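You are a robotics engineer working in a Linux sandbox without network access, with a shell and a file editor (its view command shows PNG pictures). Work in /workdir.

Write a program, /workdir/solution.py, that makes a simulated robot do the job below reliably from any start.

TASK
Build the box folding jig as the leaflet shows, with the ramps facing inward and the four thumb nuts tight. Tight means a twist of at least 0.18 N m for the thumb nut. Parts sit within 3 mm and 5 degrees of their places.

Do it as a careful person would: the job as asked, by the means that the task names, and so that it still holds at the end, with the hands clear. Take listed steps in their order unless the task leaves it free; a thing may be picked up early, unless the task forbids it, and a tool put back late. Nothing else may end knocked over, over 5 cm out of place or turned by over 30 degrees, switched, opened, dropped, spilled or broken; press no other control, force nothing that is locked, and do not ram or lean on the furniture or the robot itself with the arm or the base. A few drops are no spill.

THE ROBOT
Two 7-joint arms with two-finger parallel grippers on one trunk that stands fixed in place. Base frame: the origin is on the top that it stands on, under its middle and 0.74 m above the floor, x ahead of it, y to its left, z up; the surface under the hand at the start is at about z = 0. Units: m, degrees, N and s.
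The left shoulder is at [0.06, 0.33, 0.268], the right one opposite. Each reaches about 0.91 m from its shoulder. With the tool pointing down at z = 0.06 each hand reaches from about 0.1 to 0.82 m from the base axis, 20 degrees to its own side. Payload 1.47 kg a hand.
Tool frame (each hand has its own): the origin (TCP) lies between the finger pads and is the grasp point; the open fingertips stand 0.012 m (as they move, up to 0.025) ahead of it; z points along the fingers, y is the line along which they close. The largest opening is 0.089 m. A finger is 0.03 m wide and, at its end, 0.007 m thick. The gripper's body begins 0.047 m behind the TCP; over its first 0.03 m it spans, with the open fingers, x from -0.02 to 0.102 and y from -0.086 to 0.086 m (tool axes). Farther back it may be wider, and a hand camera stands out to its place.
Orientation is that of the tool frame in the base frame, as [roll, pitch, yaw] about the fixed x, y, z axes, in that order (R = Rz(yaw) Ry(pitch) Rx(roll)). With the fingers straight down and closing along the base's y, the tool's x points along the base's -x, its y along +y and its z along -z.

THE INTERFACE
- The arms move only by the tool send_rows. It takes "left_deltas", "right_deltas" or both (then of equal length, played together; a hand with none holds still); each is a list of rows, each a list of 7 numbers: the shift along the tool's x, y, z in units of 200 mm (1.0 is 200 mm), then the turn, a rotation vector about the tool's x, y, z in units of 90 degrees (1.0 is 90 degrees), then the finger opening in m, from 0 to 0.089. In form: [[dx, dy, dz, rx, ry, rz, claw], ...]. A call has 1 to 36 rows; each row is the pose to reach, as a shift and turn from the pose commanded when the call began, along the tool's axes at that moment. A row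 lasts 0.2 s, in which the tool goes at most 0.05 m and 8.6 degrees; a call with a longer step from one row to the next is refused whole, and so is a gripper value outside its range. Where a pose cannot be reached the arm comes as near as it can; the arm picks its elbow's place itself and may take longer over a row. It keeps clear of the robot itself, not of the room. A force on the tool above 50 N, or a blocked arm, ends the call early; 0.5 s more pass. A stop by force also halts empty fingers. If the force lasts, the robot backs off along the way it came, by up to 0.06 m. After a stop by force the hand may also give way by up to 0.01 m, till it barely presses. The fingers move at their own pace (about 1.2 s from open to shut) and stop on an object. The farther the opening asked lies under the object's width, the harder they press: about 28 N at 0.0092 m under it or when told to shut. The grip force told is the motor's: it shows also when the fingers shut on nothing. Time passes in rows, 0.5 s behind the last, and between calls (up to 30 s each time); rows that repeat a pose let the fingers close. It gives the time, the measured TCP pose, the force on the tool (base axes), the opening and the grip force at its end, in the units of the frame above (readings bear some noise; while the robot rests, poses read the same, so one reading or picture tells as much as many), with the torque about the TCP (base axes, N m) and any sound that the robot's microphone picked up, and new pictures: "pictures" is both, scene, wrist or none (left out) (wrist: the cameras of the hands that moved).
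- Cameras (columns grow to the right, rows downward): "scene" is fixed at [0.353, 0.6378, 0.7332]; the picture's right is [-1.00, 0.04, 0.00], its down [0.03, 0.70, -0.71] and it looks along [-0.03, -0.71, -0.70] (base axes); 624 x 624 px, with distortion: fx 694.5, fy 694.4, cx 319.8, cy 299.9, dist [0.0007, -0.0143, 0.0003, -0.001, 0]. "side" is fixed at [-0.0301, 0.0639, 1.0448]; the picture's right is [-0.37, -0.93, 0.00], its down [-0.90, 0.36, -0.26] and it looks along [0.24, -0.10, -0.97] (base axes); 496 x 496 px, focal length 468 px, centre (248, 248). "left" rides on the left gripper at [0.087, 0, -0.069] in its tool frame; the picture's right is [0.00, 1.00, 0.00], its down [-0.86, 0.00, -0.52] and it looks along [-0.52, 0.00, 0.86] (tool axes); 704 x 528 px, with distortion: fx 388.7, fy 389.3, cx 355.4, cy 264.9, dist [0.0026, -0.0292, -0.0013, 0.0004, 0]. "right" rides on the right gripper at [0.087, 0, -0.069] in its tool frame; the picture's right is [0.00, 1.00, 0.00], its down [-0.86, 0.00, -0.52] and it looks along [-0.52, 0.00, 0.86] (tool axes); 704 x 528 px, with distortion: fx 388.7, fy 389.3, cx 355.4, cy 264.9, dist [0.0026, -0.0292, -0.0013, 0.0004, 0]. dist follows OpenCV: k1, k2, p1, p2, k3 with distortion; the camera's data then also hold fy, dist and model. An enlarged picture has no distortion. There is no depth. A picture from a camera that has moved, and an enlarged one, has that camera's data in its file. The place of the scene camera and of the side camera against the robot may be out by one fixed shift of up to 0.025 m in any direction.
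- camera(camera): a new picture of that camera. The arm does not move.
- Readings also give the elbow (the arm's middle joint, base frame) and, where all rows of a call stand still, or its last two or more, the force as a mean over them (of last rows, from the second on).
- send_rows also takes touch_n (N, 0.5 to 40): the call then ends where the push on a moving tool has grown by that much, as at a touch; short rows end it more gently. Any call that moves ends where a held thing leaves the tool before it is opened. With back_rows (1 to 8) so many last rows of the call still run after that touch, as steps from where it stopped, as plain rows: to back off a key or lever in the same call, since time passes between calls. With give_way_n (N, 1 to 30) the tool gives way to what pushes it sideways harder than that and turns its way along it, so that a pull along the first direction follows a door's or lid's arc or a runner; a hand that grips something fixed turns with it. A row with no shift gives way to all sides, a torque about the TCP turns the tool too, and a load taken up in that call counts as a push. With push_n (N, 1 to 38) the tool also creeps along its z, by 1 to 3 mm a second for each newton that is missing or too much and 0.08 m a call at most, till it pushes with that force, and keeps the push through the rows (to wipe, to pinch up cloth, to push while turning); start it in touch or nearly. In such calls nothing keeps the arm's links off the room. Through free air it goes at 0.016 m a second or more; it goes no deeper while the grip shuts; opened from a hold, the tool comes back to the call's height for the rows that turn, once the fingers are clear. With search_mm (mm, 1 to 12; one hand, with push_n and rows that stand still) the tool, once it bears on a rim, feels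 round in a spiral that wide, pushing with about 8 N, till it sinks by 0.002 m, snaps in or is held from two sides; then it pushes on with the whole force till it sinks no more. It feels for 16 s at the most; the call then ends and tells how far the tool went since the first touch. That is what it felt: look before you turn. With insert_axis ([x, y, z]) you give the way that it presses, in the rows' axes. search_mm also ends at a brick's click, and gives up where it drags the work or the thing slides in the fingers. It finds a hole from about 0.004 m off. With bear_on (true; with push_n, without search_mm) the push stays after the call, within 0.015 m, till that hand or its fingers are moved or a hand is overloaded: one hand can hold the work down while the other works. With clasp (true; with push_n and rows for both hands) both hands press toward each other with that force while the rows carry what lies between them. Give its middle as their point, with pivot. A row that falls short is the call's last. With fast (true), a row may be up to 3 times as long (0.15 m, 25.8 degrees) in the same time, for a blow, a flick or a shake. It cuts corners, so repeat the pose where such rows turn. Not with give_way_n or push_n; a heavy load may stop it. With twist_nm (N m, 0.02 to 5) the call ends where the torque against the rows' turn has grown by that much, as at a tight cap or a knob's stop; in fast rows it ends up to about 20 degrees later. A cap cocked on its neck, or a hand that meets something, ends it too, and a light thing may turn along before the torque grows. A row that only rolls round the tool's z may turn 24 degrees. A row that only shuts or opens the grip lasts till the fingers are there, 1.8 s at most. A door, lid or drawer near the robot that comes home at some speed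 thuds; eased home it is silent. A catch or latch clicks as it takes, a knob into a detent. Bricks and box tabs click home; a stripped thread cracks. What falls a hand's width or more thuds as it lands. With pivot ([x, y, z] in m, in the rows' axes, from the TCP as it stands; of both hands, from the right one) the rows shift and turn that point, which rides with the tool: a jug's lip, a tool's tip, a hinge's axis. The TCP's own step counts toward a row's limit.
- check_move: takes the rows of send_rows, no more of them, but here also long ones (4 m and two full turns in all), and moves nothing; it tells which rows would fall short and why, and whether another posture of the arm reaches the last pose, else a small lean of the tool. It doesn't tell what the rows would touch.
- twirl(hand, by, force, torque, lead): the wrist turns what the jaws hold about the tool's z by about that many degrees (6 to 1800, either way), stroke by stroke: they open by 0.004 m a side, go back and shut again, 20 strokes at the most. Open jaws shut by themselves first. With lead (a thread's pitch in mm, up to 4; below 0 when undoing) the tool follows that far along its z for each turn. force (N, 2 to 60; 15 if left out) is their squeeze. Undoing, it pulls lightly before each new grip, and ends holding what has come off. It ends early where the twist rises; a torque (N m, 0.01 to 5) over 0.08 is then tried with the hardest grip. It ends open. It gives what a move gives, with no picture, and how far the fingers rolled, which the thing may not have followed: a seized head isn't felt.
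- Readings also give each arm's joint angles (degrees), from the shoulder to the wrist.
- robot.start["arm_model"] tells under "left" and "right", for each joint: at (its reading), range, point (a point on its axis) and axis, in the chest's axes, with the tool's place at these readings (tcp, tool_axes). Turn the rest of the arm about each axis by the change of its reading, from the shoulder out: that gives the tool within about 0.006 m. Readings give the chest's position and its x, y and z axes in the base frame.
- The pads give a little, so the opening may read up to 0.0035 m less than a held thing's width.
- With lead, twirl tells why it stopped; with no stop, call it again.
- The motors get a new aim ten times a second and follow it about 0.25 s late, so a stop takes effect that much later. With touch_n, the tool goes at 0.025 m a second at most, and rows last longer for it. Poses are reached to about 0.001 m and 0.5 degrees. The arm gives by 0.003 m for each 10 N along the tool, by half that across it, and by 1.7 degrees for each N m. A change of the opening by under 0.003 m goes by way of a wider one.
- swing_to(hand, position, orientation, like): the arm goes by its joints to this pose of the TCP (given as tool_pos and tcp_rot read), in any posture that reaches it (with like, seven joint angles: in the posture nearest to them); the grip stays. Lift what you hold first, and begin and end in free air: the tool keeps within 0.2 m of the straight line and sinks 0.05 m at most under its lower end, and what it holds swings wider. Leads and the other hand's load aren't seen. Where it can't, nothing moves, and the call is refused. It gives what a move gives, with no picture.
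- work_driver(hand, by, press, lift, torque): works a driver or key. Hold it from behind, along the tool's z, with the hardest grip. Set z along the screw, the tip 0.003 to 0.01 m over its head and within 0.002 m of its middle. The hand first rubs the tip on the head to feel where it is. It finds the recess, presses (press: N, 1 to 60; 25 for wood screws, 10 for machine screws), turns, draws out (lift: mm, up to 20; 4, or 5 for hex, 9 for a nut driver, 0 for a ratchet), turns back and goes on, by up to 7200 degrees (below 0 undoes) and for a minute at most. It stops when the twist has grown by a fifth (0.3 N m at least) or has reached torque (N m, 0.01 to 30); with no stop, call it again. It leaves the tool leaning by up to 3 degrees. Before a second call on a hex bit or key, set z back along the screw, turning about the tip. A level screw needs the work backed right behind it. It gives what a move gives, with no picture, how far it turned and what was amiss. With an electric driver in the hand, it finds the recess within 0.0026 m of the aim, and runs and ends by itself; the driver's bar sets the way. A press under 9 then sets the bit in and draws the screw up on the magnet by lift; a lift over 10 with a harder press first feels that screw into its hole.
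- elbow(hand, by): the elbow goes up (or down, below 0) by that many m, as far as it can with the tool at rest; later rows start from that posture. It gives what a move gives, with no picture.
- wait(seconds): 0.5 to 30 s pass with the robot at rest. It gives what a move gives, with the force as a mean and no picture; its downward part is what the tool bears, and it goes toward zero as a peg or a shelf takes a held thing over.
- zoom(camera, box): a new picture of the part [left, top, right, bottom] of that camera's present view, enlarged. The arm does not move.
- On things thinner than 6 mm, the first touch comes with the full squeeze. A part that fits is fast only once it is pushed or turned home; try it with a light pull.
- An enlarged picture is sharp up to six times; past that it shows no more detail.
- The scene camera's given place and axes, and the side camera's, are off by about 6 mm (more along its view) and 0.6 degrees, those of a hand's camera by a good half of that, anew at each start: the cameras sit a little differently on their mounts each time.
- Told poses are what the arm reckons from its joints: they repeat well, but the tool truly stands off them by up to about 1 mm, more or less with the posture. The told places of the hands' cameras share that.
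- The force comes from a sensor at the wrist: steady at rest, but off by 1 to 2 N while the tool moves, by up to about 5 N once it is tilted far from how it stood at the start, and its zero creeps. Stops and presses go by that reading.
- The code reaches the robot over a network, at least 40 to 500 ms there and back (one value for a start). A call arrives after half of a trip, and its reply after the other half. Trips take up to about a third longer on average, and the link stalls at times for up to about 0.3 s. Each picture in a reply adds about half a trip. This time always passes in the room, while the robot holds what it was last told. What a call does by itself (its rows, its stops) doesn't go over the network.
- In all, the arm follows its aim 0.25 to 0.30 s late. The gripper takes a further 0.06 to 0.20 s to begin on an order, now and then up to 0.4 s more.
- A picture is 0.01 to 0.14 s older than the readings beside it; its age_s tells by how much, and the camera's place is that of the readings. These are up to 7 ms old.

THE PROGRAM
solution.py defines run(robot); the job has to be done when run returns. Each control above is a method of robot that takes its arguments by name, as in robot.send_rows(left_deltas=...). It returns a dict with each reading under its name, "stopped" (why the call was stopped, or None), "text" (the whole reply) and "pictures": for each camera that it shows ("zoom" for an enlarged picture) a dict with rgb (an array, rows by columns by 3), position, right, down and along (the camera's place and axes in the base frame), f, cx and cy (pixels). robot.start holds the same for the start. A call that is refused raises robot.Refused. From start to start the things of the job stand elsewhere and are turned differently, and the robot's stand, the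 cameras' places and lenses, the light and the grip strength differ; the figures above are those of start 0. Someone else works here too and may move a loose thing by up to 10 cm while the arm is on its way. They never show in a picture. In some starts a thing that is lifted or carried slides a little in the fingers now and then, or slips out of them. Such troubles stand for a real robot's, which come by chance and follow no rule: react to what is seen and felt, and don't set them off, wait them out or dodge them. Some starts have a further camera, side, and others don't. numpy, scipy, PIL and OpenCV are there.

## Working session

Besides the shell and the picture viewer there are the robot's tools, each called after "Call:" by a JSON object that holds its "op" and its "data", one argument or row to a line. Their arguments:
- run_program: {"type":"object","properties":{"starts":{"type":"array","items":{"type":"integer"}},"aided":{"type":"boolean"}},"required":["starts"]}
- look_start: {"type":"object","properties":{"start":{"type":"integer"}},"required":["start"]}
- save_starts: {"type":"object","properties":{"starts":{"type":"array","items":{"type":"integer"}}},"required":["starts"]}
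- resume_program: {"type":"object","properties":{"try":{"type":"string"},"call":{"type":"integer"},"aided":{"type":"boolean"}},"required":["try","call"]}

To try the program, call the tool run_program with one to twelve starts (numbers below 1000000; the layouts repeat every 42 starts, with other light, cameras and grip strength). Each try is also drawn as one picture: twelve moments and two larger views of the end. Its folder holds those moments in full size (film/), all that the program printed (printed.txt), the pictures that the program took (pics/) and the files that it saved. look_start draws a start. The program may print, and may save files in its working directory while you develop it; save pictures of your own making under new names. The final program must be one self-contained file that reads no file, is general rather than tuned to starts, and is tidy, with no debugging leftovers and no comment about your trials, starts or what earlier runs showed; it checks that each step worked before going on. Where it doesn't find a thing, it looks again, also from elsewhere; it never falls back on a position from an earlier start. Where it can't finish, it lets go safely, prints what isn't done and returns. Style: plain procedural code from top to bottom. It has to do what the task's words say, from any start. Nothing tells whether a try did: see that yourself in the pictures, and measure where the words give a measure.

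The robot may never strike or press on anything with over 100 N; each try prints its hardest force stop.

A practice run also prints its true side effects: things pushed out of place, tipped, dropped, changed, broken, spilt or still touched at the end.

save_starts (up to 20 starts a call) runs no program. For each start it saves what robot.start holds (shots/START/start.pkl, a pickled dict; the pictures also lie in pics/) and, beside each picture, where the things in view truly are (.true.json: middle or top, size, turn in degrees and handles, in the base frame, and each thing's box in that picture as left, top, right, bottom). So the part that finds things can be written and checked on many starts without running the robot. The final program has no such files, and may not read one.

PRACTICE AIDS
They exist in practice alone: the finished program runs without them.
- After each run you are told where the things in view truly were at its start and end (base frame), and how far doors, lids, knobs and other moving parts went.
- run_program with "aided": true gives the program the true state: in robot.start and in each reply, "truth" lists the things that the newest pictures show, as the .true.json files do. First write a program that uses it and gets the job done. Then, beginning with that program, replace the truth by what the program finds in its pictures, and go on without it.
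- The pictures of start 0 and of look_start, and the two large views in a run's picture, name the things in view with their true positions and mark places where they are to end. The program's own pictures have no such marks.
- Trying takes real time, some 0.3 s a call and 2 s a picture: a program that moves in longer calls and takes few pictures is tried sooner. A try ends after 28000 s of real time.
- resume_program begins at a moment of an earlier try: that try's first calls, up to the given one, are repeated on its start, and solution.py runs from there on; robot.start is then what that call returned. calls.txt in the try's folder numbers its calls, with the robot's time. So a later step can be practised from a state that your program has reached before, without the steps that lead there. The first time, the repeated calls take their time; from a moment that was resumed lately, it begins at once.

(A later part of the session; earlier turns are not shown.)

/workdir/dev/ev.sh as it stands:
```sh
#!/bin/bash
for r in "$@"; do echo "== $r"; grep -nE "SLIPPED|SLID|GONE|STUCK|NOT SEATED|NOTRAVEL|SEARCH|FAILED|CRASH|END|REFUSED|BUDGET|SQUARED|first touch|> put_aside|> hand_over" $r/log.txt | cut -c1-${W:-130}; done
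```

Call:
{"op": "run_program", "data": {
  "starts": [58,25,113,39,6,51,31,3],
  "aided": true
}}

```text
start 58: the program ran to its end; ended at 1406 s after 400 calls; force stops 0; side effects: none; picture: runs/021_start58/film.png
truly, at the start (base frame, m): jig base middle [0.348, 0.13, 0.036], turned -90.0 degrees; long fence middle [0.533, 0.442, 0.032], turned -147.0 degrees; short fence middle [0.337, 0.326, 0.03], turned 179.0 degrees; long fence middle [0.137, 0.174, 0.026], turned 115.0 degrees; short fence middle [0.191, 0.49, 0.015], turned 63.0 degrees; corner clamp middle [0.267, -0.276, 0.006], turned 174.0 degrees; corner clamp middle [0.147, -0.158, 0.006], turned 165.0 degrees; corner clamp middle [0.326, -0.162, 0.014], turned -4.0 degrees; corner clamp middle [0.131, 0.006, 0.006], turned 79.0 degrees; thumb nut middle [0.443, -0.249, 0.007], turned -107.0 degrees; thumb nut middle [0.465, -0.163, 0.015], turned 159.0 degrees; thumb nut middle [0.166, -0.082, 0.007], turned 40.0 degrees; thumb nut middle [0.269, -0.093, 0.015], turned 104.0 degrees; jig leaflet middle [0.618, 0.099, 0.133], turned -88.0 degrees; clamp board middle [0.368, -0.125, 0.004], turned -90.0 degrees; fence board middle [0.366, 0.395, 0.004], turned -91.0 degrees
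truly, at the end (base frame, m): jig base middle [0.347, 0.13, 0.036], turned -90.0 degrees; long fence middle [0.269, 0.13, 0.054], turned 90.0 degrees; short fence middle [0.347, 0.032, 0.05], turned 180.0 degrees; long fence middle [0.425, 0.13, 0.054], turned -90.0 degrees; short fence middle [0.348, 0.228, 0.05], turned 0.0 degrees; corner clamp middle [0.413, 0.043, 0.05], turned -91.0 degrees; corner clamp middle [0.282, 0.217, 0.05], turned 89.0 degrees; corner clamp middle [0.414, 0.216, 0.05], turned 0.0 degrees; corner clamp middle [0.281, 0.044, 0.05], turned 179.0 degrees; thumb nut middle [0.429, 0.231, 0.063], turned -77.0 degrees; thumb nut middle [0.428, 0.029, 0.063], turned 143.0 degrees; thumb nut middle [0.267, 0.232, 0.063], turned 53.0 degrees; thumb nut middle [0.266, 0.03, 0.063], turned 88.0 degrees; yellow t-shirt middle [0.3, -0.593, 0.011], its own corners (two of the hem, then the upper outer ends) [[0.328, -0.703, 0.013], [0.253, -0.702, 0.007], [0.234, -0.623, 0.009], [0.364, -0.622, 0.011]], the middle of its top edge [0.305, -0.704, 0.009], 28% lying open; fence board middle [0.366, 0.395, 0.004], turned -91.0 degrees; red t-shirt middle [0.09, -0.593, 0.011], its own corners (two of the hem, then the upper outer ends) [[0.118, -0.703, 0.013], [0.043, -0.702, 0.007], [0.024, -0.623, 0.009], [0.154, -0.622, 0.011]], the middle of its top edge [0.095, -0.705, 0.009], 29% lying open
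The jig is built and its four thumb nuts are tight.

start 25: the program ran to its end; ended at 1483 s after 401 calls; force stops 0; side effects: none; picture: runs/021_start25/film.png
truly, at the start (base frame, m): jig base middle [0.348, -0.27, 0.036], turned -90.0 degrees; long fence middle [0.554, 0.076, 0.015], turned 104.0 degrees; short fence middle [0.399, 0.003, 0.03], turned -91.0 degrees; long fence middle [0.331, 0.004, 0.034], turned -91.0 degrees; short fence middle [0.258, 0.085, 0.03], turned -96.0 degrees; corner clamp middle [0.604, -0.548, 0.006], turned 4.0 degrees; corner clamp middle [0.418, -0.68, 0.006], turned 10.0 degrees; corner clamp middle [0.403, -0.547, 0.014], turned 164.0 degrees; corner clamp middle [0.186, -0.37, 0.006], turned -84.0 degrees; thumb nut middle [0.319, -0.463, 0.015], turned 59.0 degrees; thumb nut middle [0.473, -0.483, 0.015], turned -95.0 degrees; thumb nut middle [0.331, -0.726, 0.007], turned 120.0 degrees; thumb nut middle [0.132, -0.548, 0.007], turned 5.0 degrees; fence board middle [0.365, 0.004, 0.004], turned -91.0 degrees; jig leaflet middle [0.62, -0.259, 0.133], turned -90.0 degrees; clamp board middle [0.368, -0.525, 0.004], turned -90.0 degrees
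truly, at the end (base frame, m): jig base middle [0.348, -0.27, 0.036], turned -90.0 degrees; long fence middle [0.269, -0.27, 0.054], turned 90.0 degrees; short fence middle [0.348, -0.171, 0.05], turned 0.0 degrees; long fence middle [0.426, -0.269, 0.054], turned -90.0 degrees; short fence middle [0.348, -0.368, 0.05], turned -180.0 degrees; corner clamp middle [0.282, -0.183, 0.05], turned 90.0 degrees; corner clamp middle [0.414, -0.183, 0.05], turned 0.0 degrees; corner clamp middle [0.415, -0.356, 0.05], turned -90.0 degrees; corner clamp middle [0.283, -0.356, 0.05], turned -180.0 degrees; thumb nut middle [0.267, -0.371, 0.063], turned 29.0 degrees; thumb nut middle [0.429, -0.371, 0.063], turned -81.0 degrees; thumb nut middle [0.429, -0.169, 0.063], turned 180.0 degrees; thumb nut middle [0.267, -0.169, 0.063], turned 2.0 degrees; clamp board middle [0.368, -0.525, 0.004], turned -90.0 degrees
The jig is built and its four thumb nuts are tight.

start 113: the program ran to its end; ended at 1443 s after 404 calls; force stops 0; side effects: none; picture: runs/021_start113/film.png
truly, at the start (base frame, m): jig base middle [0.348, 0.13, 0.036], turned -90.0 degrees; long fence middle [0.548, 0.481, 0.015], turned -83.0 degrees; short fence middle [0.402, 0.385, 0.03], turned -90.0 degrees; long fence middle [0.334, 0.385, 0.034], turned -90.0 degrees; short fence middle [0.178, 0.423, 0.015], turned -83.0 degrees; corner clamp middle [0.471, -0.161, 0.014], turned -18.0 degrees; corner clamp middle [0.481, -0.273, 0.006], turned -151.0 degrees; corner clamp middle [0.408, -0.057, 0.014], turned 34.0 degrees; corner clamp middle [0.254, -0.264, 0.006], turned 165.0 degrees; thumb nut middle [0.579, -0.132, 0.007], turned 152.0 degrees; thumb nut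 middle [0.128, 0.154, 0.007], turned -153.0 degrees; thumb nut middle [0.175, -0.155, 0.007], turned -104.0 degrees; thumb nut middle [0.111, 0.017, 0.007], turned -14.0 degrees; clamp board middle [0.368, -0.125, 0.004], turned -90.0 degrees; fence board middle [0.368, 0.385, 0.004], turned -90.0 degrees; jig leaflet middle [0.628, 0.128, 0.133], turned -90.0 degrees
truly, at the end (base frame, m): jig base middle [0.347, 0.13, 0.036], turned -90.0 degrees; long fence middle [0.269, 0.13, 0.054], turned 90.0 degrees; short fence middle [0.348, 0.032, 0.05], turned -180.0 degrees; long fence middle [0.426, 0.129, 0.054], turned -90.0 degrees; short fence middle [0.348, 0.228, 0.05], turned 0.0 degrees; corner clamp middle [0.414, 0.216, 0.05], turned 0.0 degrees; corner clamp middle [0.282, 0.043, 0.05], turned 180.0 degrees; corner clamp middle [0.281, 0.216, 0.05], turned 90.0 degrees; corner clamp middle [0.414, 0.043, 0.05], turned -90.0 degrees; thumb nut middle [0.428, 0.029, 0.063], turned -178.0 degrees; thumb nut middle [0.266, 0.231, 0.063], turned -169.0 degrees; thumb nut middle [0.428, 0.231, 0.063], turned -58.0 degrees; thumb nut middle [0.266, 0.029, 0.063], turned -45.0 degrees; yellow t-shirt middle [0.3, -0.593, 0.011], its own corners (two of the hem, then the upper outer ends) [[0.328, -0.703, 0.013], [0.253, -0.702, 0.007], [0.234, -0.623, 0.009], [0.364, -0.622, 0.011]], the middle of its top edge [0.305, -0.704, 0.009], 28% lying open; fence board middle [0.368, 0.385, 0.004], turned -90.0 degrees; red t-shirt middle [0.09, -0.593, 0.011], its own corners (two of the hem, then the upper outer ends) [[0.118, -0.703, 0.013], [0.043, -0.702, 0.007], [0.024, -0.623, 0.009], [0.154, -0.622, 0.011]], the middle of its top edge [0.095, -0.705, 0.009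], 29% lying open
The jig is built and its four thumb nuts are tight.

start 39: the program ran to its end; ended at 1347 s after 381 calls; force stops 0; side effects: none; picture: runs/021_start39/film.png
truly, at the start (base frame, m): jig base middle [0.348, -0.17, 0.036], turned -90.0 degrees; long fence middle [0.501, 0.207, 0.015], turned -2.0 degrees; short fence middle [0.521, 0.099, 0.029], turned -146.0 degrees; long fence middle [0.39, 0.155, 0.034], turned 92.0 degrees; short fence middle [0.224, 0.122, 0.03], turned -167.0 degrees; corner clamp middle [0.262, -0.356, 0.014], turned -53.0 degrees; corner clamp middle [0.611, -0.472, 0.006], turned 116.0 degrees; corner clamp middle [0.402, -0.386, 0.014], turned -101.0 degrees; corner clamp middle [0.36, -0.565, 0.006], turned -6.0 degrees; thumb nut middle [0.397, -0.456, 0.015], turned -150.0 degrees; thumb nut middle [0.153, -0.328, 0.007], turned -99.0 degrees; thumb nut middle [0.195, -0.184, 0.007], turned -10.0 degrees; thumb nut middle [0.233, -0.5, 0.015], turned 69.0 degrees; clamp board middle [0.368, -0.425, 0.004], turned -90.0 degrees; jig leaflet middle [0.619, -0.194, 0.133], turned -88.0 degrees; fence board middle [0.368, 0.085, 0.004], turned -90.0 degrees
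truly, at the end (base frame, m): jig base middle [0.346, -0.167, 0.036], turned -91.0 degrees; long fence middle [0.424, -0.167, 0.054], turned -90.0 degrees; short fence middle [0.346, -0.265, 0.05], turned 179.0 degrees; long fence middle [0.269, -0.166, 0.054], turned 89.0 degrees; short fence middle [0.348, -0.069, 0.05], turned -1.0 degrees; corner clamp middle [0.413, -0.082, 0.05], turned -1.0 degrees; corner clamp middle [0.279, -0.252, 0.05], turned 179.0 degrees; corner clamp middle [0.412, -0.254, 0.05], turned -91.0 degrees; corner clamp middle [0.282, -0.08, 0.05], turned 89.0 degrees; thumb nut middle [0.426, -0.269, 0.063], turned -108.0 degrees; thumb nut middle [0.153, -0.328, 0.007], turned -99.0 degrees; thumb nut middle [0.266, -0.065, 0.063], turned 0.0 degrees; thumb nut middle [0.428, -0.067, 0.063], turned 126.0 degrees; clamp board middle [0.368, -0.425, 0.004], turned -90.0 degrees
Not finished: no hand can get hold of a nut. Not in place: 1 x nut. Tight thumb nuts: 3 of 4.

start 6: the program ran to its end; ended at 1597 s after 442 calls; force stops 0; side effects: none; picture: runs/021_start6/film.png
truly, at the start (base frame, m): jig base middle [0.348, 0.03, 0.036], turned -90.0 degrees; long fence middle [0.552, 0.384, 0.03], turned 46.0 degrees; short fence middle [0.237, 0.242, 0.03], turned -82.0 degrees; long fence middle [0.411, 0.37, 0.034], turned 65.0 degrees; short fence middle [0.194, 0.379, 0.028], turned -55.0 degrees; corner clamp middle [0.292, -0.325, 0.012], turned 115.0 degrees; corner clamp middle [0.602, -0.269, 0.006], turned -113.0 degrees; corner clamp middle [0.509, -0.382, 0.006], turned -162.0 degrees; corner clamp middle [0.244, -0.21, 0.014], turned 28.0 degrees; thumb nut middle [0.373, -0.209, 0.015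], turned 155.0 degrees; thumb nut middle [0.441, -0.274, 0.015], turned -136.0 degrees; thumb nut middle [0.152, -0.097, 0.007], turned 123.0 degrees; thumb nut middle [0.225, -0.325, 0.01], turned 176.0 degrees; jig leaflet middle [0.614, 0.025, 0.133], turned -91.0 degrees; clamp board middle [0.368, -0.225, 0.004], turned -90.0 degrees; fence board middle [0.356, 0.302, 0.004], turned -88.0 degrees
truly, at the end (base frame, m): jig base middle [0.347, 0.031, 0.036], turned -90.0 degrees; long fence middle [0.425, 0.03, 0.054], turned -90.0 degrees; short fence middle [0.348, 0.129, 0.05], turned -1.0 degrees; long fence middle [0.27, 0.031, 0.054], turned 90.0 degrees; short fence middle [0.347, -0.067, 0.05], turned 180.0 degrees; corner clamp middle [0.282, -0.055, 0.05], turned 179.0 degrees; corner clamp middle [0.414, 0.116, 0.05], turned 0.0 degrees; corner clamp middle [0.413, -0.056, 0.05], turned -91.0 degrees; corner clamp middle [0.282, 0.117, 0.05], turned 90.0 degrees; thumb nut middle [0.267, 0.132, 0.063], turned 93.0 degrees; thumb nut middle [0.428, -0.071, 0.063], turned -138.0 degrees; thumb nut middle [0.266, -0.07, 0.063], turned 119.0 degrees; thumb nut middle [0.429, 0.131, 0.063], turned 0.0 degrees; yellow t-shirt middle [0.3, -0.693, 0.011], its own corners (two of the hem, then the upper outer ends) [[0.328, -0.803, 0.013], [0.253, -0.802, 0.007], [0.234, -0.723, 0.009], [0.364, -0.722, 0.011]], the middle of its top edge [0.305, -0.804, 0.009], 28% lying open; fence board middle [0.356, 0.302, 0.004], turned -88.0 degrees; red t-shirt middle [0.09, -0.693, 0.011], its own corners (two of the hem, then the upper outer ends) [[0.118, -0.803, 0.013], [0.043, -0.802, 0.007], [0.024, -0.723, 0.009], [0.154, -0.722, 0.011]], the middle of its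 top edge [0.095, -0.805, 0.009], 29% lying open
The jig is built and its four thumb nuts are tight.

start 51: the program ran to its end; ended at 1265 s after 346 calls; force stops 0; side effects: none; picture: runs/021_start51/film.png
truly, at the start (base frame, m): jig base middle [0.312, 0.031, 0.036], turned -164.0 degrees; long fence middle [0.454, 0.297, 0.034], turned -92.0 degrees; short fence middle [0.386, 0.299, 0.03], turned -92.0 degrees; long fence middle [0.318, 0.302, 0.034], turned -92.0 degrees; short fence middle [0.19, 0.298, 0.028], turned 46.0 degrees; corner clamp middle [0.51, -0.236, 0.014], turned -23.0 degrees; corner clamp middle [0.435, -0.389, 0.006], turned 154.0 degrees; corner clamp middle [0.338, -0.178, 0.014], turned 177.0 degrees; corner clamp middle [0.344, -0.265, 0.014], turned -163.0 degrees; thumb nut middle [0.435, -0.208, 0.015], turned 57.0 degrees; thumb nut middle [0.463, -0.156, 0.015], turned -87.0 degrees; thumb nut middle [0.266, -0.322, 0.011], turned -150.0 degrees; thumb nut middle [0.127, -0.175, 0.007], turned -94.0 degrees; clamp board middle [0.368, -0.225, 0.004], turned -90.0 degrees; jig leaflet middle [0.612, 0.029, 0.133], turned -89.0 degrees; fence board middle [0.352, 0.301, 0.004], turned -92.0 degrees
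truly, at the end (base frame, m): jig base middle [0.312, 0.032, 0.036], turned -164.0 degrees; long fence middle [0.334, -0.044, 0.054], turned -164.0 degrees; short fence middle [0.406, 0.058, 0.05], turned -74.0 degrees; long fence middle [0.29, 0.107, 0.054], turned 16.0 degrees; short fence middle [0.218, 0.004, 0.05], turned 106.0 degrees; corner clamp middle [0.377, 0.12, 0.05], turned 16.0 degrees; corner clamp middle [0.211, 0.072, 0.05], turned 106.0 degrees; corner clamp middle [0.248, -0.056, 0.05], turned -164.0 degrees; corner clamp middle [0.414, -0.008, 0.05], turned -74.0 degrees; thumb nut middle [0.386, 0.137, 0.063], turned 69.0 degrees; thumb nut middle [0.431, -0.018, 0.063], turned -85.0 degrees; thumb nut middle [0.192, 0.081, 0.063], turned -129.0 degrees; thumb nut middle [0.237, -0.074, 0.063], turned -109.0 degrees; yellow t-shirt middle [0.3, -0.693, 0.011], its own corners (two of the hem, then the upper outer ends) [[0.328, -0.803, 0.013], [0.252, -0.802, 0.007], [0.234, -0.723, 0.009], [0.363, -0.722, 0.011]], the middle of its top edge [0.305, -0.805, 0.009], 28% lying open; fence board middle [0.352, 0.301, 0.004], turned -92.0 degrees; red t-shirt middle [0.09, -0.693, 0.011], its own corners (two of the hem, then the upper outer ends) [[0.118, -0.803, 0.013], [0.042, -0.802, 0.007], [0.024, -0.723, 0.009], [0.153, -0.722, 0.011]], the middle of its top edge [0.095, -0.805, 0.009], 29% lying open
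The jig is built and its four thumb nuts are tight.

start 31: the program ran to its end; ended at 1343 s after 381 calls; force stops 0; side effects: none; picture: runs/021_start31/film.png
truly, at the start (base frame, m): jig base middle [0.348, -0.17, 0.036], turned -90.0 degrees; long fence middle [0.485, 0.169, 0.034], turned -79.0 degrees; short fence middle [0.43, 0.014, 0.03], turned 149.0 degrees; long fence middle [0.108, 0.074, 0.026], turned 73.0 degrees; short fence middle [0.33, 0.127, 0.03], turned 82.0 degrees; corner clamp middle [0.315, -0.444, 0.014], turned 25.0 degrees; corner clamp middle [0.301, -0.352, 0.014], turned -4.0 degrees; corner clamp middle [0.214, -0.352, 0.012], turned 50.0 degrees; corner clamp middle [0.095, -0.469, 0.006], turned 56.0 degrees; thumb nut middle [0.319, -0.553, 0.007], turned -129.0 degrees; thumb nut middle [0.25, -0.533, 0.007], turned -11.0 degrees; thumb nut middle [0.196, -0.059, 0.007], turned -89.0 degrees; thumb nut middle [0.241, -0.443, 0.015], turned 113.0 degrees; jig leaflet middle [0.61, -0.15, 0.133], turned -90.0 degrees; fence board middle [0.368, 0.085, 0.004], turned -90.0 degrees; red t-shirt middle [0.09, -0.893, 0.011], its own corners (two of the hem, then the upper outer ends) [[0.118, -1.003, 0.013], [0.043, -1.002, 0.007], [0.024, -0.923, 0.009], [0.154, -0.922, 0.011]], the middle of its top edge [0.095, -1.005, 0.009], 29% lying open
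truly, at the end (base frame, m): jig base middle [0.348, -0.17, 0.036], turned -90.0 degrees; long fence middle [0.426, -0.17, 0.054], turned -90.0 degrees; short fence middle [0.348, -0.072, 0.05], turned 0.0 degrees; long fence middle [0.27, -0.17, 0.054], turned 90.0 degrees; short fence middle [0.349, -0.268, 0.05], turned -180.0 degrees; corner clamp middle [0.282, -0.084, 0.05], turned 90.0 degrees; corner clamp middle [0.414, -0.084, 0.05], turned 0.0 degrees; corner clamp middle [0.283, -0.257, 0.05], turned -179.0 degrees; corner clamp middle [0.415, -0.256, 0.05], turned -90.0 degrees; thumb nut middle [0.429, -0.271, 0.063], turned -99.0 degrees; thumb nut middle [0.429, -0.069, 0.063], turned 92.0 degrees; thumb nut middle [0.267, -0.069, 0.063], turned -117.0 degrees; thumb nut middle [0.267, -0.271, 0.063], turned 170.0 degrees; clamp board middle [0.368, -0.425, 0.004], turned -90.0 degrees
The jig is built and its four thumb nuts are tight.

start 3: the program ran to its end; ended at 1526 s after 510 calls; force stops 0; side effects: none; picture: runs/021_start3/film.png
truly, at the start (base frame, m): jig base middle [0.33, 0.007, 0.036], turned -6.0 degrees; long fence middle [0.595, 0.357, 0.026], turned -126.0 degrees; short fence middle [0.4, 0.264, 0.03], turned -90.0 degrees; long fence middle [0.332, 0.265, 0.034], turned -90.0 degrees; short fence middle [0.237, 0.279, 0.03], turned -19.0 degrees; corner clamp middle [0.311, -0.194, 0.014], turned 71.0 degrees; corner clamp middle [0.674, -0.245, 0.006], turned 140.0 degrees; corner clamp middle [0.443, -0.224, 0.014], turned -15.0 degrees; corner clamp middle [0.389, -0.373, 0.006], turned 157.0 degrees; thumb nut middle [0.585, -0.251, 0.007], turned 70.0 degrees; thumb nut middle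 [0.311, -0.389, 0.007], turned 179.0 degrees; thumb nut middle [0.256, -0.371, 0.007], turned 41.0 degrees; thumb nut middle [0.238, -0.233, 0.015], turned 165.0 degrees; clamp board middle [0.368, -0.225, 0.004], turned -90.0 degrees; jig leaflet middle [0.634, 0.039, 0.133], turned -90.0 degrees; fence board middle [0.366, 0.265, 0.004], turned -90.0 degrees
truly, at the end (base frame, m): jig base middle [0.33, 0.007, 0.036], turned -6.0 degrees; long fence middle [0.322, -0.071, 0.054], turned 174.0 degrees; short fence middle [0.428, -0.003, 0.05], turned -95.0 degrees; long fence middle [0.338, 0.084, 0.054], turned -6.0 degrees; short fence middle [0.232, 0.017, 0.05], turned 84.0 degrees; corner clamp middle [0.251, 0.08, 0.05], turned 84.0 degrees; corner clamp middle [0.41, -0.067, 0.05], turned -96.0 degrees; corner clamp middle [0.422, 0.064, 0.05], turned -6.0 degrees; corner clamp middle [0.237, -0.05, 0.05], turned 175.0 degrees; thumb nut middle [0.438, 0.078, 0.063], turned -97.0 degrees; thumb nut middle [0.237, 0.097, 0.063], turned 22.0 degrees; thumb nut middle [0.222, -0.064, 0.063], turned -141.0 degrees; thumb nut middle [0.423, -0.084, 0.063], turned 158.0 degrees; yellow t-shirt middle [0.3, -0.693, 0.011], its own corners (two of the hem, then the upper outer ends) [[0.328, -0.803, 0.013], [0.253, -0.802, 0.007], [0.234, -0.723, 0.009], [0.364, -0.722, 0.011]], the middle of its top edge [0.305, -0.804, 0.009], 28% lying open; red t-shirt middle [0.09, -0.693, 0.011], its own corners (two of the hem, then the upper outer ends) [[0.118, -0.803, 0.013], [0.043, -0.802, 0.007], [0.024, -0.723, 0.009], [0.154, -0.722, 0.011]], the middle of its top edge [0.095, -0.805, 0.009], 29% lying open
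The jig is built and its four thumb nuts are tight.
```

```bash
cd /workdir; W=110 dev/ev.sh runs/021_*; cat runs/021_*/printed.txt | cut -c1-200
```

```text
== runs/021_start113
84:> put_aside lo[547.2 482.2  85.6] y-83 t90 in l
85:> hand_over lo[547.2 482.2  85.6] y-83 t90 in l
185:> put_aside sh[177.8 423.5  84.6] y-82 t90 in l
186:> hand_over sh[177.8 423.5  84.6] y-82 t90 in l
189:#131 REFUSED swing_to [493.6 141.7 268.3] [  35.  -20.    0.  154.   54.   -9. -114.] it found no way ther
190:  < travel NOTRAVEL left [  45.  -19.   13.  152.   19.    2. -119.]
191:#132 REFUSED swing_to [457.1 106.6 285.6] [  34.  -26.    6.  158.   49.   -7. -103.] it found no way ther
192:  < travel NOTRAVEL left [ 44. -32.  24. 160.   8.   6. -97.]
352:  < pick_up FAILED
364:  < pick_up FAILED
534:#344 send_ r t=1012.0 [427.4, 29.5, 91.1] [-179.7, -0.3, -44.9] F [-0.1, 1.2, 0.4] Tz 0.03 w 30.0  !['the 
642:END 1413
== runs/021_start25
94:> put_aside lo[552.   77.7  85.3] y104 t90 in r
95:> hand_over lo[552.   77.7  85.3] y104 t90 in r
112:> put_aside lo[370.1  62.3 259.5] y159 t52 in l
244:  < look_again GONE
245:  < pick_up FAILED
246:> search SEARCH ('clamp', 1)
360:  < pick_up FAILED
372:  < pick_up FAILED
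386:> put_aside cl[ 185.2 -370.7   76.4] y-83 t3 in r
604:#374 send_ r t=1277.6 [266.6, -369.7, 90.6] [179.9, -0.5, -74.5] F [-0.4, 0.2, 0.6] Tz 0.03 w 30.0  !['the
661:END 1471
== runs/021_start3
59:  < hold q0.69 [ 1.6 -1.4  5.3] 0.4 SLID
125:  < hold SLIPPED
126:> search SEARCH ('short fence', 1)
178:  < hold SLIPPED
179:> search SEARCH ('short fence', 3)
312:  < look_again GONE
313:  < pick_up FAILED
462:#296 REFUSED swing_to [ 618.  -196.3  321.3] [-25.  -8.  32. 130. -69.   3.  75.] it found no way there; n
463:  < travel NOTRAVEL right [ 46.  20.   1. 103.  -0.  57.   8.]
467:#298 REFUSED swing_to [ 633.2 -147.7  310.3] [ -7.  -0.  25. 122. -52.  17.  81.] it found no way there; n
468:  < travel NOTRAVEL right [ 45.  20.   2. 102.  -1.  57.  53.]
472:#300 REFUSED swing_to [ 632.5 -147.1  310. ] [ -8.  -1.  25. 122. -52.  17.  67.] it found no way there; n
473:  < travel NOTRAVEL right [ 45.  20.   2. 103.  -1.  57.  24.]
477:#302 REFUSED swing_to [ 632.9 -147.4  310.2] [ -8.  -1.  25. 122. -52.  17.  74.] it found no way there; n
478:  < travel NOTRAVEL right [ 45.  20.   2. 102.  -1.  57.  38.]
482:#304 REFUSED swing_to [ 633.4 -147.7  310.3] [ -8.  -0.  25. 122. -52.  17.  89.] it found no way there; n
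483:  < travel NOTRAVEL right [ 45.  20.   2. 102.  -1.  58.  69.]
487:#306 REFUSED swing_to [ 633.5 -147.5  310.4] [ -8.  -0.  25. 122. -53.  17.  97.] it found no way there; n
488:  < travel NOTRAVEL right [ 45.  20.   3. 102.  -1.  58.  84.]
492:#308 REFUSED swing_to [ 604.2 -216.4  311.3] [-34. -11.  37. 132. -78.  -3. 118.] it found no way there; n
493:  < travel NOTRAVEL right [ 44.  21.   3. 102.  -2.  58. 144.]
497:#310 REFUSED swing_to [ 633.4 -147.3  310.4] [ -8.  -0.  26. 122. -53.  17. 104.] it found no way there; n
498:  < travel NOTRAVEL right [ 44.  20.   3. 102.  -2.  58.  99.]
502:#312 REFUSED swing_to [ 603.7 -215.8  310.8] [-34. -11.  37. 132. -78.  -3. 111.] it found no way there; n
503:  < travel NOTRAVEL right [ 44.  20.   4. 102.  -2.  58. 114.]
507:#314 REFUSED swing_to [ 603.8 -216.   310.8] [-34. -11.  37. 132. -78.  -3. 114.] it found no way there; n
508:  < travel NOTRAVEL right [ 44.  20.   4. 102.  -2.  58. 129.]
512:#316 REFUSED swing_to [ 497.2 -148.   271.5] [ -1. -24.  24. 148. -52.  14.  57.] it found no way there; n
513:  < travel NOTRAVEL right [ 59. -27.   0. 154.   0.  52.   4.]
517:#318 REFUSED swing_to [ 497.5 -147.9  271.4] [ -1. -24.  24. 148. -52.  14.  64.] it found no way there; n
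518:  < travel NOTRAVEL right [ 58. -27.   0. 154.   0.  52.  19.]
522:#320 REFUSED swing_to [ 633.  -149.5  310. ] [ -6.  -1.  24. 123. -52.  17.  51.] it found no way there; n
523:  < travel NOTRAVEL right [ 48.  20.  -1. 103.   1.  57.  -8.]
527:#322 REFUSED swing_to [ 497.3 -147.6  271.2] [ -1. -24.  24. 148. -52.  14.  72.] it found no way there; n
528:  < travel NOTRAVEL right [ 58. -27.   1. 154.   0.  52.  34.]
532:#324 REFUSED swing_to [ 497.3 -148.2  271.7] [ -1. -24.  24. 148. -52.  14.  49.] it found no way there; n
533:  < travel NOTRAVEL right [ 59. -27.  -0. 154.   0.  52. -11.]
537:#326 REFUSED swing_to [ 497.7 -147.9  270.7] [ -2. -24.  25. 148. -52.  14.  79.] it found no way there; n
538:  < travel NOTRAVEL right [ 57. -26.   1. 154.   1.  52.  49.]
542:#328 REFUSED swing_to [ 497.7 -147.7  270.4] [ -2. -24.  25. 148. -52.  14.  87.] it found no way there; n
543:  < travel NOTRAVEL right [ 57. -26.   2. 154.   1.  52.  64.]
547:#330 REFUSED swing_to [ 498.  -148.   270.2] [ -2. -24.  25. 148. -52.  15.  94.] it found no way there; n
548:  < travel NOTRAVEL right [ 57. -26.   2. 154.   1.  52.  79.]
552:#332 REFUSED swing_to [ 498.2 -148.2  270.1] [ -2. -24.  25. 148. -51.  15. 102.] it found no way there; n
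553:  < travel NOTRAVEL right [ 56. -26.   2. 154.   1.  52.  94.]
557:#334 REFUSED swing_to [ 498.5 -148.3  270. ] [ -2. -24.  25. 148. -52.  15. 109.] it found no way there; n
558:  < travel NOTRAVEL right [ 56. -26.   2. 154.   1.  53. 109.]
562:#336 REFUSED swing_to [ 498.9 -148.7  269.9] [ -2. -24.  25. 148. -51.  15. 117.] it found no way there; n
563:  < travel NOTRAVEL right [ 56. -26.   3. 153.   1.  53. 124.]
567:#338 REFUSED swing_to [ 536.5 -206.9  269. ] [-31. -22.  37. 145. -78.  -4. 117.] it found no way there; n
568:  < travel NOTRAVEL right [ 56. -26.   3. 153.   1.  53. 138.]
572:#340 REFUSED swing_to [ 536.6 -207.2  268.9] [-32. -22.  37. 145. -77.  -4. 120.] it found no way there; n
573:  < travel NOTRAVEL right [ 55. -26.   3. 153.   2.  53. 153.]
577:#342 REFUSED swing_to [542.3 -67.4 286.4] [  4.  -9.  24. 134. -52.  14.  54.] it found no way there; noth
578:  < travel NOTRAVEL right [ 68.   3.  -0. 125.   0.  52.  -2.]
582:#344 REFUSED swing_to [542.1 -67.  286. ] [  3.  -9.  25. 134. -52.  14.  61.] it found no way there; noth
583:  < travel NOTRAVEL right [ 66.   3.   1. 125.  -0.  51.  13.]
587:#346 REFUSED swing_to [542.2 -66.9 285.7] [  3.  -9.  25. 134. -52.  14.  69.] it found no way there; noth
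588:  < travel NOTRAVEL right [ 66.   3.   2. 125.  -0.  51.  28.]
592:#348 REFUSED swing_to [542.3 -66.9 285.9] [  3.  -9.  25. 134. -52.  14.  76.] it found no way there; noth
593:  < travel NOTRAVEL right [ 66.   3.   2. 125.  -0.  52.  43.]
597:#350 REFUSED swing_to [542.5 -66.9 285.8] [  3.  -9.  25. 134. -52.  14.  84.] it found no way there; noth
598:  < travel NOTRAVEL right [ 66.   3.   2. 125.  -0.  52.  58.]
602:#352 REFUSED swing_to [542.5 -66.8 285.7] [  2.  -9.  25. 134. -52.  14.  91.] it found no way there; noth
603:  < travel NOTRAVEL right [ 65.   3.   2. 125.  -1.  52.  73.]
607:#354 REFUSED swing_to [542.8 -67.  285.7] [  2.  -9.  25. 134. -52.  14.  99.] it found no way there; noth
608:  < travel NOTRAVEL right [ 65.   3.   3. 125.  -1.  52.  88.]
612:#356 REFUSED swing_to [542.7 -67.9 286.9] [  4.  -9.  23. 134. -52.  14.  46.] it found no way there; noth
613:  < travel NOTRAVEL right [ 69.   3.  -2. 125.   0.  52. -17.]
617:#358 REFUSED swing_to [543.1 -67.2 285.6] [  2.  -9.  26. 133. -52.  14. 106.] it found no way there; noth
618:  < travel NOTRAVEL right [ 64.   4.   3. 125.  -1.  52. 103.]
622:#360 REFUSED swing_to [ 564.4 -172.4  288.2] [-29. -15.  37. 138. -78.  -4. 119.] it found no way there; n
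623:  < travel NOTRAVEL right [ 64.   4.   3. 124.  -1.  52. 148.]
627:#362 REFUSED swing_to [ 564.3 -172.2  288.1] [-29. -15.  37. 138. -78.  -4. 115.] it found no way there; n
628:  < travel NOTRAVEL right [ 64.   4.   4. 124.  -1.  52. 133.]
632:#364 REFUSED swing_to [ 564.2 -172.1  288. ] [-29. -15.  37. 138. -78.  -4. 112.] it found no way there; n
633:  < travel NOTRAVEL right [ 64.   4.   4. 124.  -1.  52. 118.]
637:#366 REFUSED swing_to [ 497.7 -148.6  271.7] [ -1. -24.  24. 148. -52.  15.  42.] it found no way there; n
638:  < travel NOTRAVEL right [ 59. -27.  -0. 154.   0.  52. -26.]
642:#368 REFUSED swing_to [ 604.1 -216.5  311.4] [-34. -11.  37. 132. -78.  -3. 122.] it found no way there; n
643:  < travel NOTRAVEL right [ 44.  20.   3. 102.  -2.  58. 159.]
647:#370 REFUSED swing_to [ 633.8 -151.1  310.1] [ -6.  -1.  23. 122. -51.  17.  43.] it found no way there; n
648:  < travel NOTRAVEL right [ 49.  20.  -2. 102.   1.  57. -23.]
652:#372 REFUSED swing_to [542.7 -68.2 286.9] [  4.  -9.  23. 134. -52.  14.  38.] it found no way there; noth
653:  < travel NOTRAVEL right [ 69.   3.  -2. 125.   1.  52. -33.]
657:#374 REFUSED swing_to [ 535.4 -206.6  270.6] [-30. -22.  36. 145. -78.  -4.  72.] it found no way there; n
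658:  < travel NOTRAVEL right [ 59. -27.  -1. 154.  -0.  52. -41.]
662:#376 REFUSED swing_to [ 633.8 -151.2  310.1] [ -6.  -1.  23. 122. -51.  17.  36.] it found no way there; n
663:  < travel NOTRAVEL right [ 49.  20.  -2. 102.   1.  57. -38.]
667:#378 REFUSED swing_to [ 564.  -172.4  290.5] [-28. -15.  36. 138. -78.  -5.  70.] it found no way there; n
668:  < travel NOTRAVEL right [ 69.   3.  -2. 125.   1.  52. -48.]
672:#380 REFUSED swing_to [ 604.1 -217.8  313.2] [-33. -11.  36. 132. -78.  -3.  69.] it found no way there; n
673:  < travel NOTRAVEL right [ 49.  20.  -2. 102.   1.  58. -53.]
677:#382 REFUSED swing_to [ 535.4 -206.6  270.8] [-30. -22.  36. 145. -78.  -4.  68.] it found no way there; n
678:  < travel NOTRAVEL right [ 60. -27.  -2. 154.  -0.  53. -56.]
682:#384 REFUSED swing_to [ 564.1 -172.4  290.6] [-28. -15.  36. 138. -78.  -4.  66.] it found no way there; n
683:  < travel NOTRAVEL right [ 69.   3.  -2. 125.   1.  52. -63.]
687:#386 REFUSED swing_to [ 604.2 -218.   313.4] [-33. -11.  36. 132. -78.  -3.  65.] it found no way there; n
688:  < travel NOTRAVEL right [ 49.  20.  -2. 102.   1.  58. -68.]
692:#388 REFUSED swing_to [ 535.5 -206.7  271. ] [-30. -22.  36. 145. -78.  -4.  65.] it found no way there; n
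693:  < travel NOTRAVEL right [ 60. -26.  -2. 154.  -1.  53. -70.]
697:#390 REFUSED swing_to [ 564.3 -172.6  290.9] [-28. -15.  36. 138. -78.  -4.  63.] it found no way there; n
698:  < travel NOTRAVEL right [ 70.   3.  -2. 125.   1.  52. -78.]
702:#392 REFUSED swing_to [ 535.6 -206.7  271.1] [-30. -22.  36. 145. -78.  -4.  61.] it found no way there; n
703:  < travel NOTRAVEL right [ 61. -26.  -2. 154.  -1.  53. -85.]
707:#394 REFUSED swing_to [ 604.4 -218.3  313.7] [-33. -11.  35. 132. -77.  -3.  61.] it found no way there; n
708:  < travel NOTRAVEL right [ 49.  20.  -3. 102.   1.  58. -83.]
712:#396 REFUSED swing_to [ 564.4 -172.7  291.2] [-28. -15.  35. 138. -78.  -4.  59.] it found no way there; n
713:  < travel NOTRAVEL right [ 70.   3.  -3. 125.   1.  52. -93.]
733:#410 send_ r t=876.9 [221.7, -63.4, 94.2] [180.0, -0.4, 159.2] F [-0.4, 1.9, 0.3] Tz -0.02 w 28.8  !['the 
834:#475 send_ r t=1300.7 [236.3, 97.4, 90.1] [-179.9, -0.1, 174.1] F [0.4, 0.5, 0.7] Tz -0.04 w 28.8  !['the 
899:END 1539
== runs/021_start31
59:  < hold SLIPPED
60:> search SEARCH ('long fence', 1)
282:> put_aside cl[  93.5 -468.1   76.1] y56 t0 in r
285:#178 REFUSED swing_to [ 567.3 -408.4  268.1] [ 13. -14. -17. 141.  76.   8. -43.] it found no way there; n
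286:  < travel NOTRAVEL right [ 51.  18.   1. 115.  -0.  47.   7.]
312:  < hold q0.80 [ 2.6 -0.1  0.2] 4.1 SLID
339:> put_aside cl[ 209.4 -357.3   81.8] y50 t9 in r
465:#291 send_ r t=714.6 [266.6, -69.0, 88.5] [179.4, -0.6, 133.8] F [0.7, -0.2, 0.8] Tz 0.0 w 29.6  !['the ri
621:END 1382
== runs/021_start39
85:  < hold q0.77 [-0.6  1.1 -0.4] 179.9 SLID
86:> put_aside lo[500.  204.8  85.7] y-3 t90 in l
87:> hand_over lo[500.  204.8  85.7] y-3 t90 in l
370:#229 send_ l t=451.0 [267.4, -64.7, 89.1] [-179.8, -0.6, -150.5] F [-0.3, 0.2, 0.3] Tz -0.01 w 28.8  !['th
498:#311 REFUSED swing_to [ 157.2 -331.   101.2] [ -8. -41.  -1. 173.   3.  78.   5.] it found no way there; n
499:  < travel NOTRAVEL right [ -8. -41.  -1. 173.   3.  78.   5.]
500:  < pick_up FAILED
503:#313 REFUSED swing_to [ 157.2 -331.   101.2] [ 24. -49. -38. 172. -18.  81.  27.] it found no way there; n
504:  < travel NOTRAVEL right [ 24. -49. -38. 172. -18.  81.  27.]
505:  < pick_up FAILED
507:#314 REFUSED swing_to [ 156.8 -332.1  101.2] [  1. -46. -22. 174.  -6.  79.  22.] it found no way there; n
508:  < travel NOTRAVEL right [  1. -46. -22. 174.  -6.  79.  22.]
509:  < pick_up FAILED
515:#319 REFUSED swing_to [ 157.4 -329.7  101.2] [ 51.  65.  45.  55. -11.  77.  80.] it found no way there; n
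516:  < travel NOTRAVEL left [ 51.  65.  45.  55. -11.  77.  80.]
517:  < pick_up FAILED
519:#320 REFUSED swing_to [ 157.4 -329.7  101.2] [69. 57.  6. 55. 24. 79. 66.] it found no way there; nothing 
520:  < travel NOTRAVEL left [69. 57.  6. 55. 24. 79. 66.]
521:  < pick_up FAILED
523:#321 REFUSED swing_to [ 157.4 -329.7  101.2] [ 46.  71.  61.  55. -27.  80.  87.] it found no way there; n
524:  < travel NOTRAVEL left [ 46.  71.  61.  55. -27.  80.  87.]
525:  < pick_up FAILED
527:#322 REFUSED swing_to [ 157.4 -329.7  101.2] [-33. -49.  39. 172.  22.  83. -22.] it found no way there; n
528:  < travel NOTRAVEL right [-33. -49.  39. 172.  22.  83. -22.]
529:  < pick_up FAILED
536:#328 REFUSED swing_to [ 157.2 -331.   101.2] [  66.   18.  -82.  153. -162.  -57.  160.] it found no way t
537:  < travel NOTRAVEL right [  66.   18.  -82.  153. -162.  -57.  160.]
538:  < pick_up FAILED
540:#329 REFUSED swing_to [ 157.4 -329.7  101.2] [  77.   47.  -95.  155. -146.  -67.  125.] it found no way t
541:  < travel NOTRAVEL right [  77.   47.  -95.  155. -146.  -67.  125.]
542:  < pick_up FAILED
548:#334 REFUSED swing_to [ 157.4 -329.7  101.2] [ 129.   65. -121.  170.   36.   94.  -39.] it found no way t
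549:  < travel NOTRAVEL right [ 129.   65. -121.  170.   36.   94.  -39.]
550:  < pick_up FAILED
558:#341 REFUSED swing_to [ 157.4 -329.7  101.2] [ -77.   48.   95.  155.  146.  -68. -123.] it found no way t
559:  < travel NOTRAVEL right [ -77.   48.   95.  155.  146.  -68. -123.]
560:  < pick_up FAILED
569:#349 REFUSED swing_to [ 156.  -333.1  101.2] [  54.   13.  -87.  156. -159.  -56.  171.] it found no way t
570:  < travel NOTRAVEL right [  54.   13.  -87.  156. -159.  -56.  171.]
571:  < pick_up FAILED
574:#351 REFUSED swing_to [ 156.8 -332.1  104.4] [-48. -51.  36. 172.  26.  87. -11.] it found no way there; n
575:  < travel NOTRAVEL right [-48. -51.  36. 172.  26.  87. -11.]
576:  < pick_up FAILED
580:#354 REFUSED swing_to [ 155.  -333.8  104.4] [  -1.   -1.  -37.  157. -167.  -53. -168.] it found no way t
581:  < travel NOTRAVEL right [  -1.   -1.  -37.  157. -167.  -53. -168.]
582:  < pick_up FAILED
588:#359 REFUSED swing_to [ 155.  -325.6  104.4] [  1.  -1.  37. 157. 167. -53. 168.] it found no way there; n
589:  < travel NOTRAVEL right [  1.  -1.  37. 157. 167. -53. 168.]
590:  < pick_up FAILED
592:#360 REFUSED swing_to [ 154.5 -330.8  106.2] [  35.  -22.  -40.  162.  171.  -49. -144.] it found no way t
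593:  < travel NOTRAVEL right [  35.  -22.  -40.  162.  171.  -49. -144.]
594:  < pick_up FAILED
595:> search SEARCH ('nut', 3)
597:#362 REFUSED swing_to [ 152.8 -329.6  278.8] [ 16. -63.   5. 152.  -6. 112. 151.] it found no way there; n
598:  < travel NOTRAVEL right [ 16. -63.   5. 152.  -6. 112. 151.]
599:#363 REFUSED swing_to [ 152.9 -329.7  278.8] [-35. -65.  20. 150.   8. 114. 153.] it found no way there; n
600:  < travel NOTRAVEL right [-35. -65.  20. 150.   8. 114. 153.]
601:#364 REFUSED swing_to [ 152.8 -329.9  278.8] [ -16.  -63.   -5.  152.    7.  112. -151.] it found no way t
602:  < travel NOTRAVEL right [ -16.  -63.   -5.  152.    7.  112. -151.]
613:> search SEARCH ('nut', 3)
623:END 1443
== runs/021_start51
49:  < look_again GONE
50:  < pick_up FAILED
571:END 1267
== runs/021_start58
171:> put_aside sh[192.4 488.7  85.2] y63 t90 in l
172:> hand_over sh[192.4 488.7  85.2] y63 t90 in l
253:#169 REFUSED swing_to [ 135.9 -165.8   94.8] [ 79.  16.   2. 120.  -1.  44.  22.] it found no way there; n
254:  < travel NOTRAVEL left [ 79.  16.   2. 120.  -1.  44.  22.]
255:  < pick_up FAILED
270:  < hold q0.81 [-2.2  1.9 -1.1] 0.3 SLID
287:#187 REFUSED swing_to [ 135.9 -165.8   94.8] [ 35.  24.  49. 119. -25.  47.  39.] it found no way there; n
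288:  < travel NOTRAVEL left [ 35.  24.  49. 119. -25.  47.  39.]
289:  < pick_up FAILED
292:#189 REFUSED swing_to [ 135.9 -165.8   94.8] [ 18.  41.  71. 117. -47.  58.  53.] it found no way there; n
293:  < travel NOTRAVEL left [ 18.  41.  71. 117. -47.  58.  53.]
294:  < pick_up FAILED
307:> put_aside cl[130.2   5.2  75.5] y79 t1 in l
347:#222 REFUSED swing_to [ 135.9 -165.8   94.8] [  84.   16.   -3.  120.    1.   44. -159.] it found no way t
348:  < travel NOTRAVEL left [  84.   16.   -3.  120.    1.   44. -159.]
349:  < pick_up FAILED
351:#223 REFUSED swing_to [ 135.9 -165.8   94.8] [  38.   23.   46.  119.  -23.   47. -143.] it found no way t
352:  < travel NOTRAVEL left [  38.   23.   46.  119.  -23.   47. -143.]
353:  < pick_up FAILED
357:#226 REFUSED swing_to [ 135.9 -165.8   94.8] [  15.   51.   79.  116.  -57.   66. -121.] it found no way t
358:  < travel NOTRAVEL left [  15.   51.   79.  116.  -57.   66. -121.]
359:  < pick_up FAILED
361:#227 REFUSED swing_to [ 135.9 -165.8   94.8] [ 120.   21.  -40.  119.   19.   46. -172.] it found no way t
362:  < travel NOTRAVEL left [ 120.   21.  -40.  119.   19.   46. -172.]
363:  < pick_up FAILED
376:> put_aside cl[ 149.3 -158.4   76.8] y165 t1 in l
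654:END 1408
== runs/021_start6
85:  < hold q0.79 [ 1.9 -0.2  3.5] 5.5 SLID
164:#110 REFUSED swing_to [488.7  89.8 212.2] [ 38.  -9.   1. 146.  71.  -3.  27.] it found no way there; noth
165:  < travel NOTRAVEL left [ 58.   4.   4. 130. -22.  40.  78.]
169:#112 REFUSED swing_to [446.   -3.9 193.4] [ 67.  -5. -23. 142.  51.   7.  37.] it found no way there; noth
170:  < travel NOTRAVEL left [107.   6. -46. 131. -16.  39.  73.]
174:#114 REFUSED swing_to [445.1 -17.6 234.2] [ 13.  -9.  32. 140.  51.  12.  36.] it found no way there; noth
175:  < travel NOTRAVEL left [  4.   8.  58. 130. -31.  43.  84.]
264:#171 REFUSED swing_to [528.1 -43.3 188.2] [ 27.   4.  -1. 132. -83.   5.  53.] it found no way there; noth
265:  < travel NOTRAVEL right [ 63.  12.   2. 117.  -1.  51.  20.]
269:#173 REFUSED swing_to [593.6 -33.6 258. ] [ 28.   7.   4. 119. -64.  25.  87.] it found no way there; noth
270:  < travel NOTRAVEL right [49. 27.  3. 96. -1. 57. 96.]
395:#251 REFUSED swing_to [ 512.4 -227.3  191.3] [ 11. -12.  -1. 148. -81.  14.  34.] it found no way there; n
396:  < travel NOTRAVEL right [ 53.  -9.   0. 136.  -2.  68.  -6.]
401:#254 REFUSED swing_to [ 612.7 -196.9  344.8] [ -10.   -9.   17.  126. -101.    3.   56.] it found no way t
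402:  < travel NOTRAVEL right [53. 42. -1. 66. -2. 88. -7.]
406:#256 REFUSED swing_to [ 628.9 -246.6  331.2] [ -0.  -6.  12. 125. -66.  26.  39.] it found no way there; n
407:  < travel NOTRAVEL right [ 34.  13.   1. 110.   1.  73.   4.]
411:#258 REFUSED swing_to [602.5 -70.7 307. ] [ 17.   0.  11. 121. -68.  24.  33.] it found no way there; noth
412:  < travel NOTRAVEL right [68. 23. -1. 96. -2. 77. -8.]
416:#260 REFUSED swing_to [ 613.2 -202.   345.4] [ -12.   -9.   18.  126. -100.    2.   58.] it found no way t
417:  < travel NOTRAVEL right [50. 42.  0. 66.  1. 88.  6.]
421:#262 REFUSED swing_to [605.7 -77.6 306.5] [ 15.   0.  12. 121. -66.  24.  39.] it found no way there; noth
422:  < travel NOTRAVEL right [65. 23.  1. 96.  1. 77.  5.]
426:#264 REFUSED swing_to [ 609.5 -195.5  343.2] [ -11.   -9.   18.  126. -101.    2.   52.] it found no way t
427:  < travel NOTRAVEL right [ 55.  40.  -2.  69.  -5.  86. -21.]
431:#266 REFUSED swing_to [596.  -62.7 305.9] [ 18.  -0.  11. 122. -69.  23.  27.] it found no way there; noth
432:  < travel NOTRAVEL right [ 70.  22.  -2.  98.  -5.  75. -20.]
436:#268 REFUSED swing_to [ 613.5 -211.7  292. ] [  3.  -5.  11. 129. -70.  21.  27.] it found no way there; n
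437:  < travel NOTRAVEL right [ 40.  12.  -2. 112.  -6.  71. -20.]
441:#270 REFUSED swing_to [ 522.1 -141.6  273.8] [ 11. -17.  12. 142. -71.  18.  23.] it found no way there; n
442:  < travel NOTRAVEL right [ 57. -11.   0. 139.  -9.  66. -28.]
446:#272 REFUSED swing_to [ 603.3 -190.6  338.8] [ -10.   -9.   18.  127. -102.    1.   48.] it found no way t
447:  < travel NOTRAVEL right [ 57.  38.  -2.  73.  -8.  82. -34.]
451:#274 REFUSED swing_to [ 610.5 -203.1  343.1] [-13.  -9.  19. 127. -99.   2.  62.] it found no way there; n
452:  < travel NOTRAVEL right [48. 41.  1. 68.  4. 86. 19.]
456:#276 REFUSED swing_to [586.1 -53.7 303.5] [ 19.  -1.  11. 123. -71.  22.  21.] it found no way there; noth
457:  < travel NOTRAVEL right [ 72.  20.  -3. 100.  -9.  72. -32.]
461:#278 REFUSED swing_to [ 539.3 -179.2  274.1] [  7. -16.  12. 141. -64.  19.  45.] it found no way there; n
462:  < travel NOTRAVEL right [ 48. -10.  -0. 137.   5.  68.  16.]
466:#280 REFUSED swing_to [605.4 -82.9 304.7] [ 14.   0.  13. 121. -65.  23.  46.] it found no way there; noth
467:  < travel NOTRAVEL right [62. 22.  2. 97.  4. 76. 17.]
471:#282 REFUSED swing_to [ 606.5 -195.6  329.5] [ -11.   -8.   17.  127. -103.   -0.   44.] it found no way t
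472:  < travel NOTRAVEL right [ 58.  35.  -3.  78. -11.  77. -46.]
476:#284 REFUSED swing_to [ 597.6 -189.7  287. ] [  4.  -7.  11. 131. -73.  18.  16.] it found no way there; n
477:  < travel NOTRAVEL right [ 42.   8.  -1. 117. -13.  65. -43.]
481:#286 REFUSED swing_to [ 605.5 -203.   339. ] [-13. -10.  19. 128. -98.   1.  65.] it found no way there; n
482:  < travel NOTRAVEL right [46. 39.  2. 72.  7. 83. 32.]
486:#288 REFUSED swing_to [602.1 -86.6 301.9] [ 13.  -1.  13. 122. -63.  22.  52.] it found no way there; noth
487:  < travel NOTRAVEL right [ 60.  21.   3. 100.   7.  73.  29.]
491:#290 REFUSED swing_to [ 502.5 -125.5  270.7] [ 13. -19.  12. 145. -75.  16.  11.] it found no way there; n
492:  < travel NOTRAVEL right [ 59. -16.   0. 144. -16.  61. -52.]
496:#292 REFUSED swing_to [ 595.  -189.   321.2] [ -11.   -9.   17.  128. -103.   -2.   40.] it found no way t
497:  < travel NOTRAVEL right [ 58.  32.  -2.  84. -13.  72. -59.]
501:#294 REFUSED swing_to [559.8 -36.8 295.4] [ 20.  -3.  11. 127. -74.  18.   9.] it found no way there; noth
502:  < travel NOTRAVEL right [ 73.  16.  -2. 108. -15.  64. -56.]
506:#296 REFUSED swing_to [ 615.3 -240.9  289. ] [ -3.  -6.  13. 129. -63.  20.  51.] it found no way there; n
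507:  < travel NOTRAVEL right [ 29.  11.   2. 113.   8.  70.  28.]
511:#298 REFUSED swing_to [ 586.8 -179.7  283.2] [  4.  -8.  11. 133. -75.  16.  10.] it found no way there; n
512:  < travel NOTRAVEL right [ 43.   6.  -1. 121. -16.  61. -55.]
516:#300 REFUSED swing_to [ 598.7 -201.6  334. ] [-14. -11.  19. 129. -97.  -0.  68.] it found no way there; n
517:  < travel NOTRAVEL right [45. 36.  3. 77. 10. 78. 44.]
537:#314 send_ r t=674.5 [429.2, 131.8, 91.7] [-179.8, 15.8, -105.8] F [0.4, 1.1, -1.6] Tz -0.04 w 30.0  !['th
749:END 1502
The jig is built and its four thumb nuts are tight.
The jig is built and its four thumb nuts are tight.
The jig is built and its four thumb nuts are tight.
The jig is built and its four thumb nuts are tight.
Not finished: no hand can get hold of a nut. Not in place: 1 x nut. Tight thumb nuts: 3 of 4.
The jig is built and its four thumb nuts are tight.
The jig is built and its four thumb nuts are tight.
The jig is built and its four thumb nuts are tight.
```

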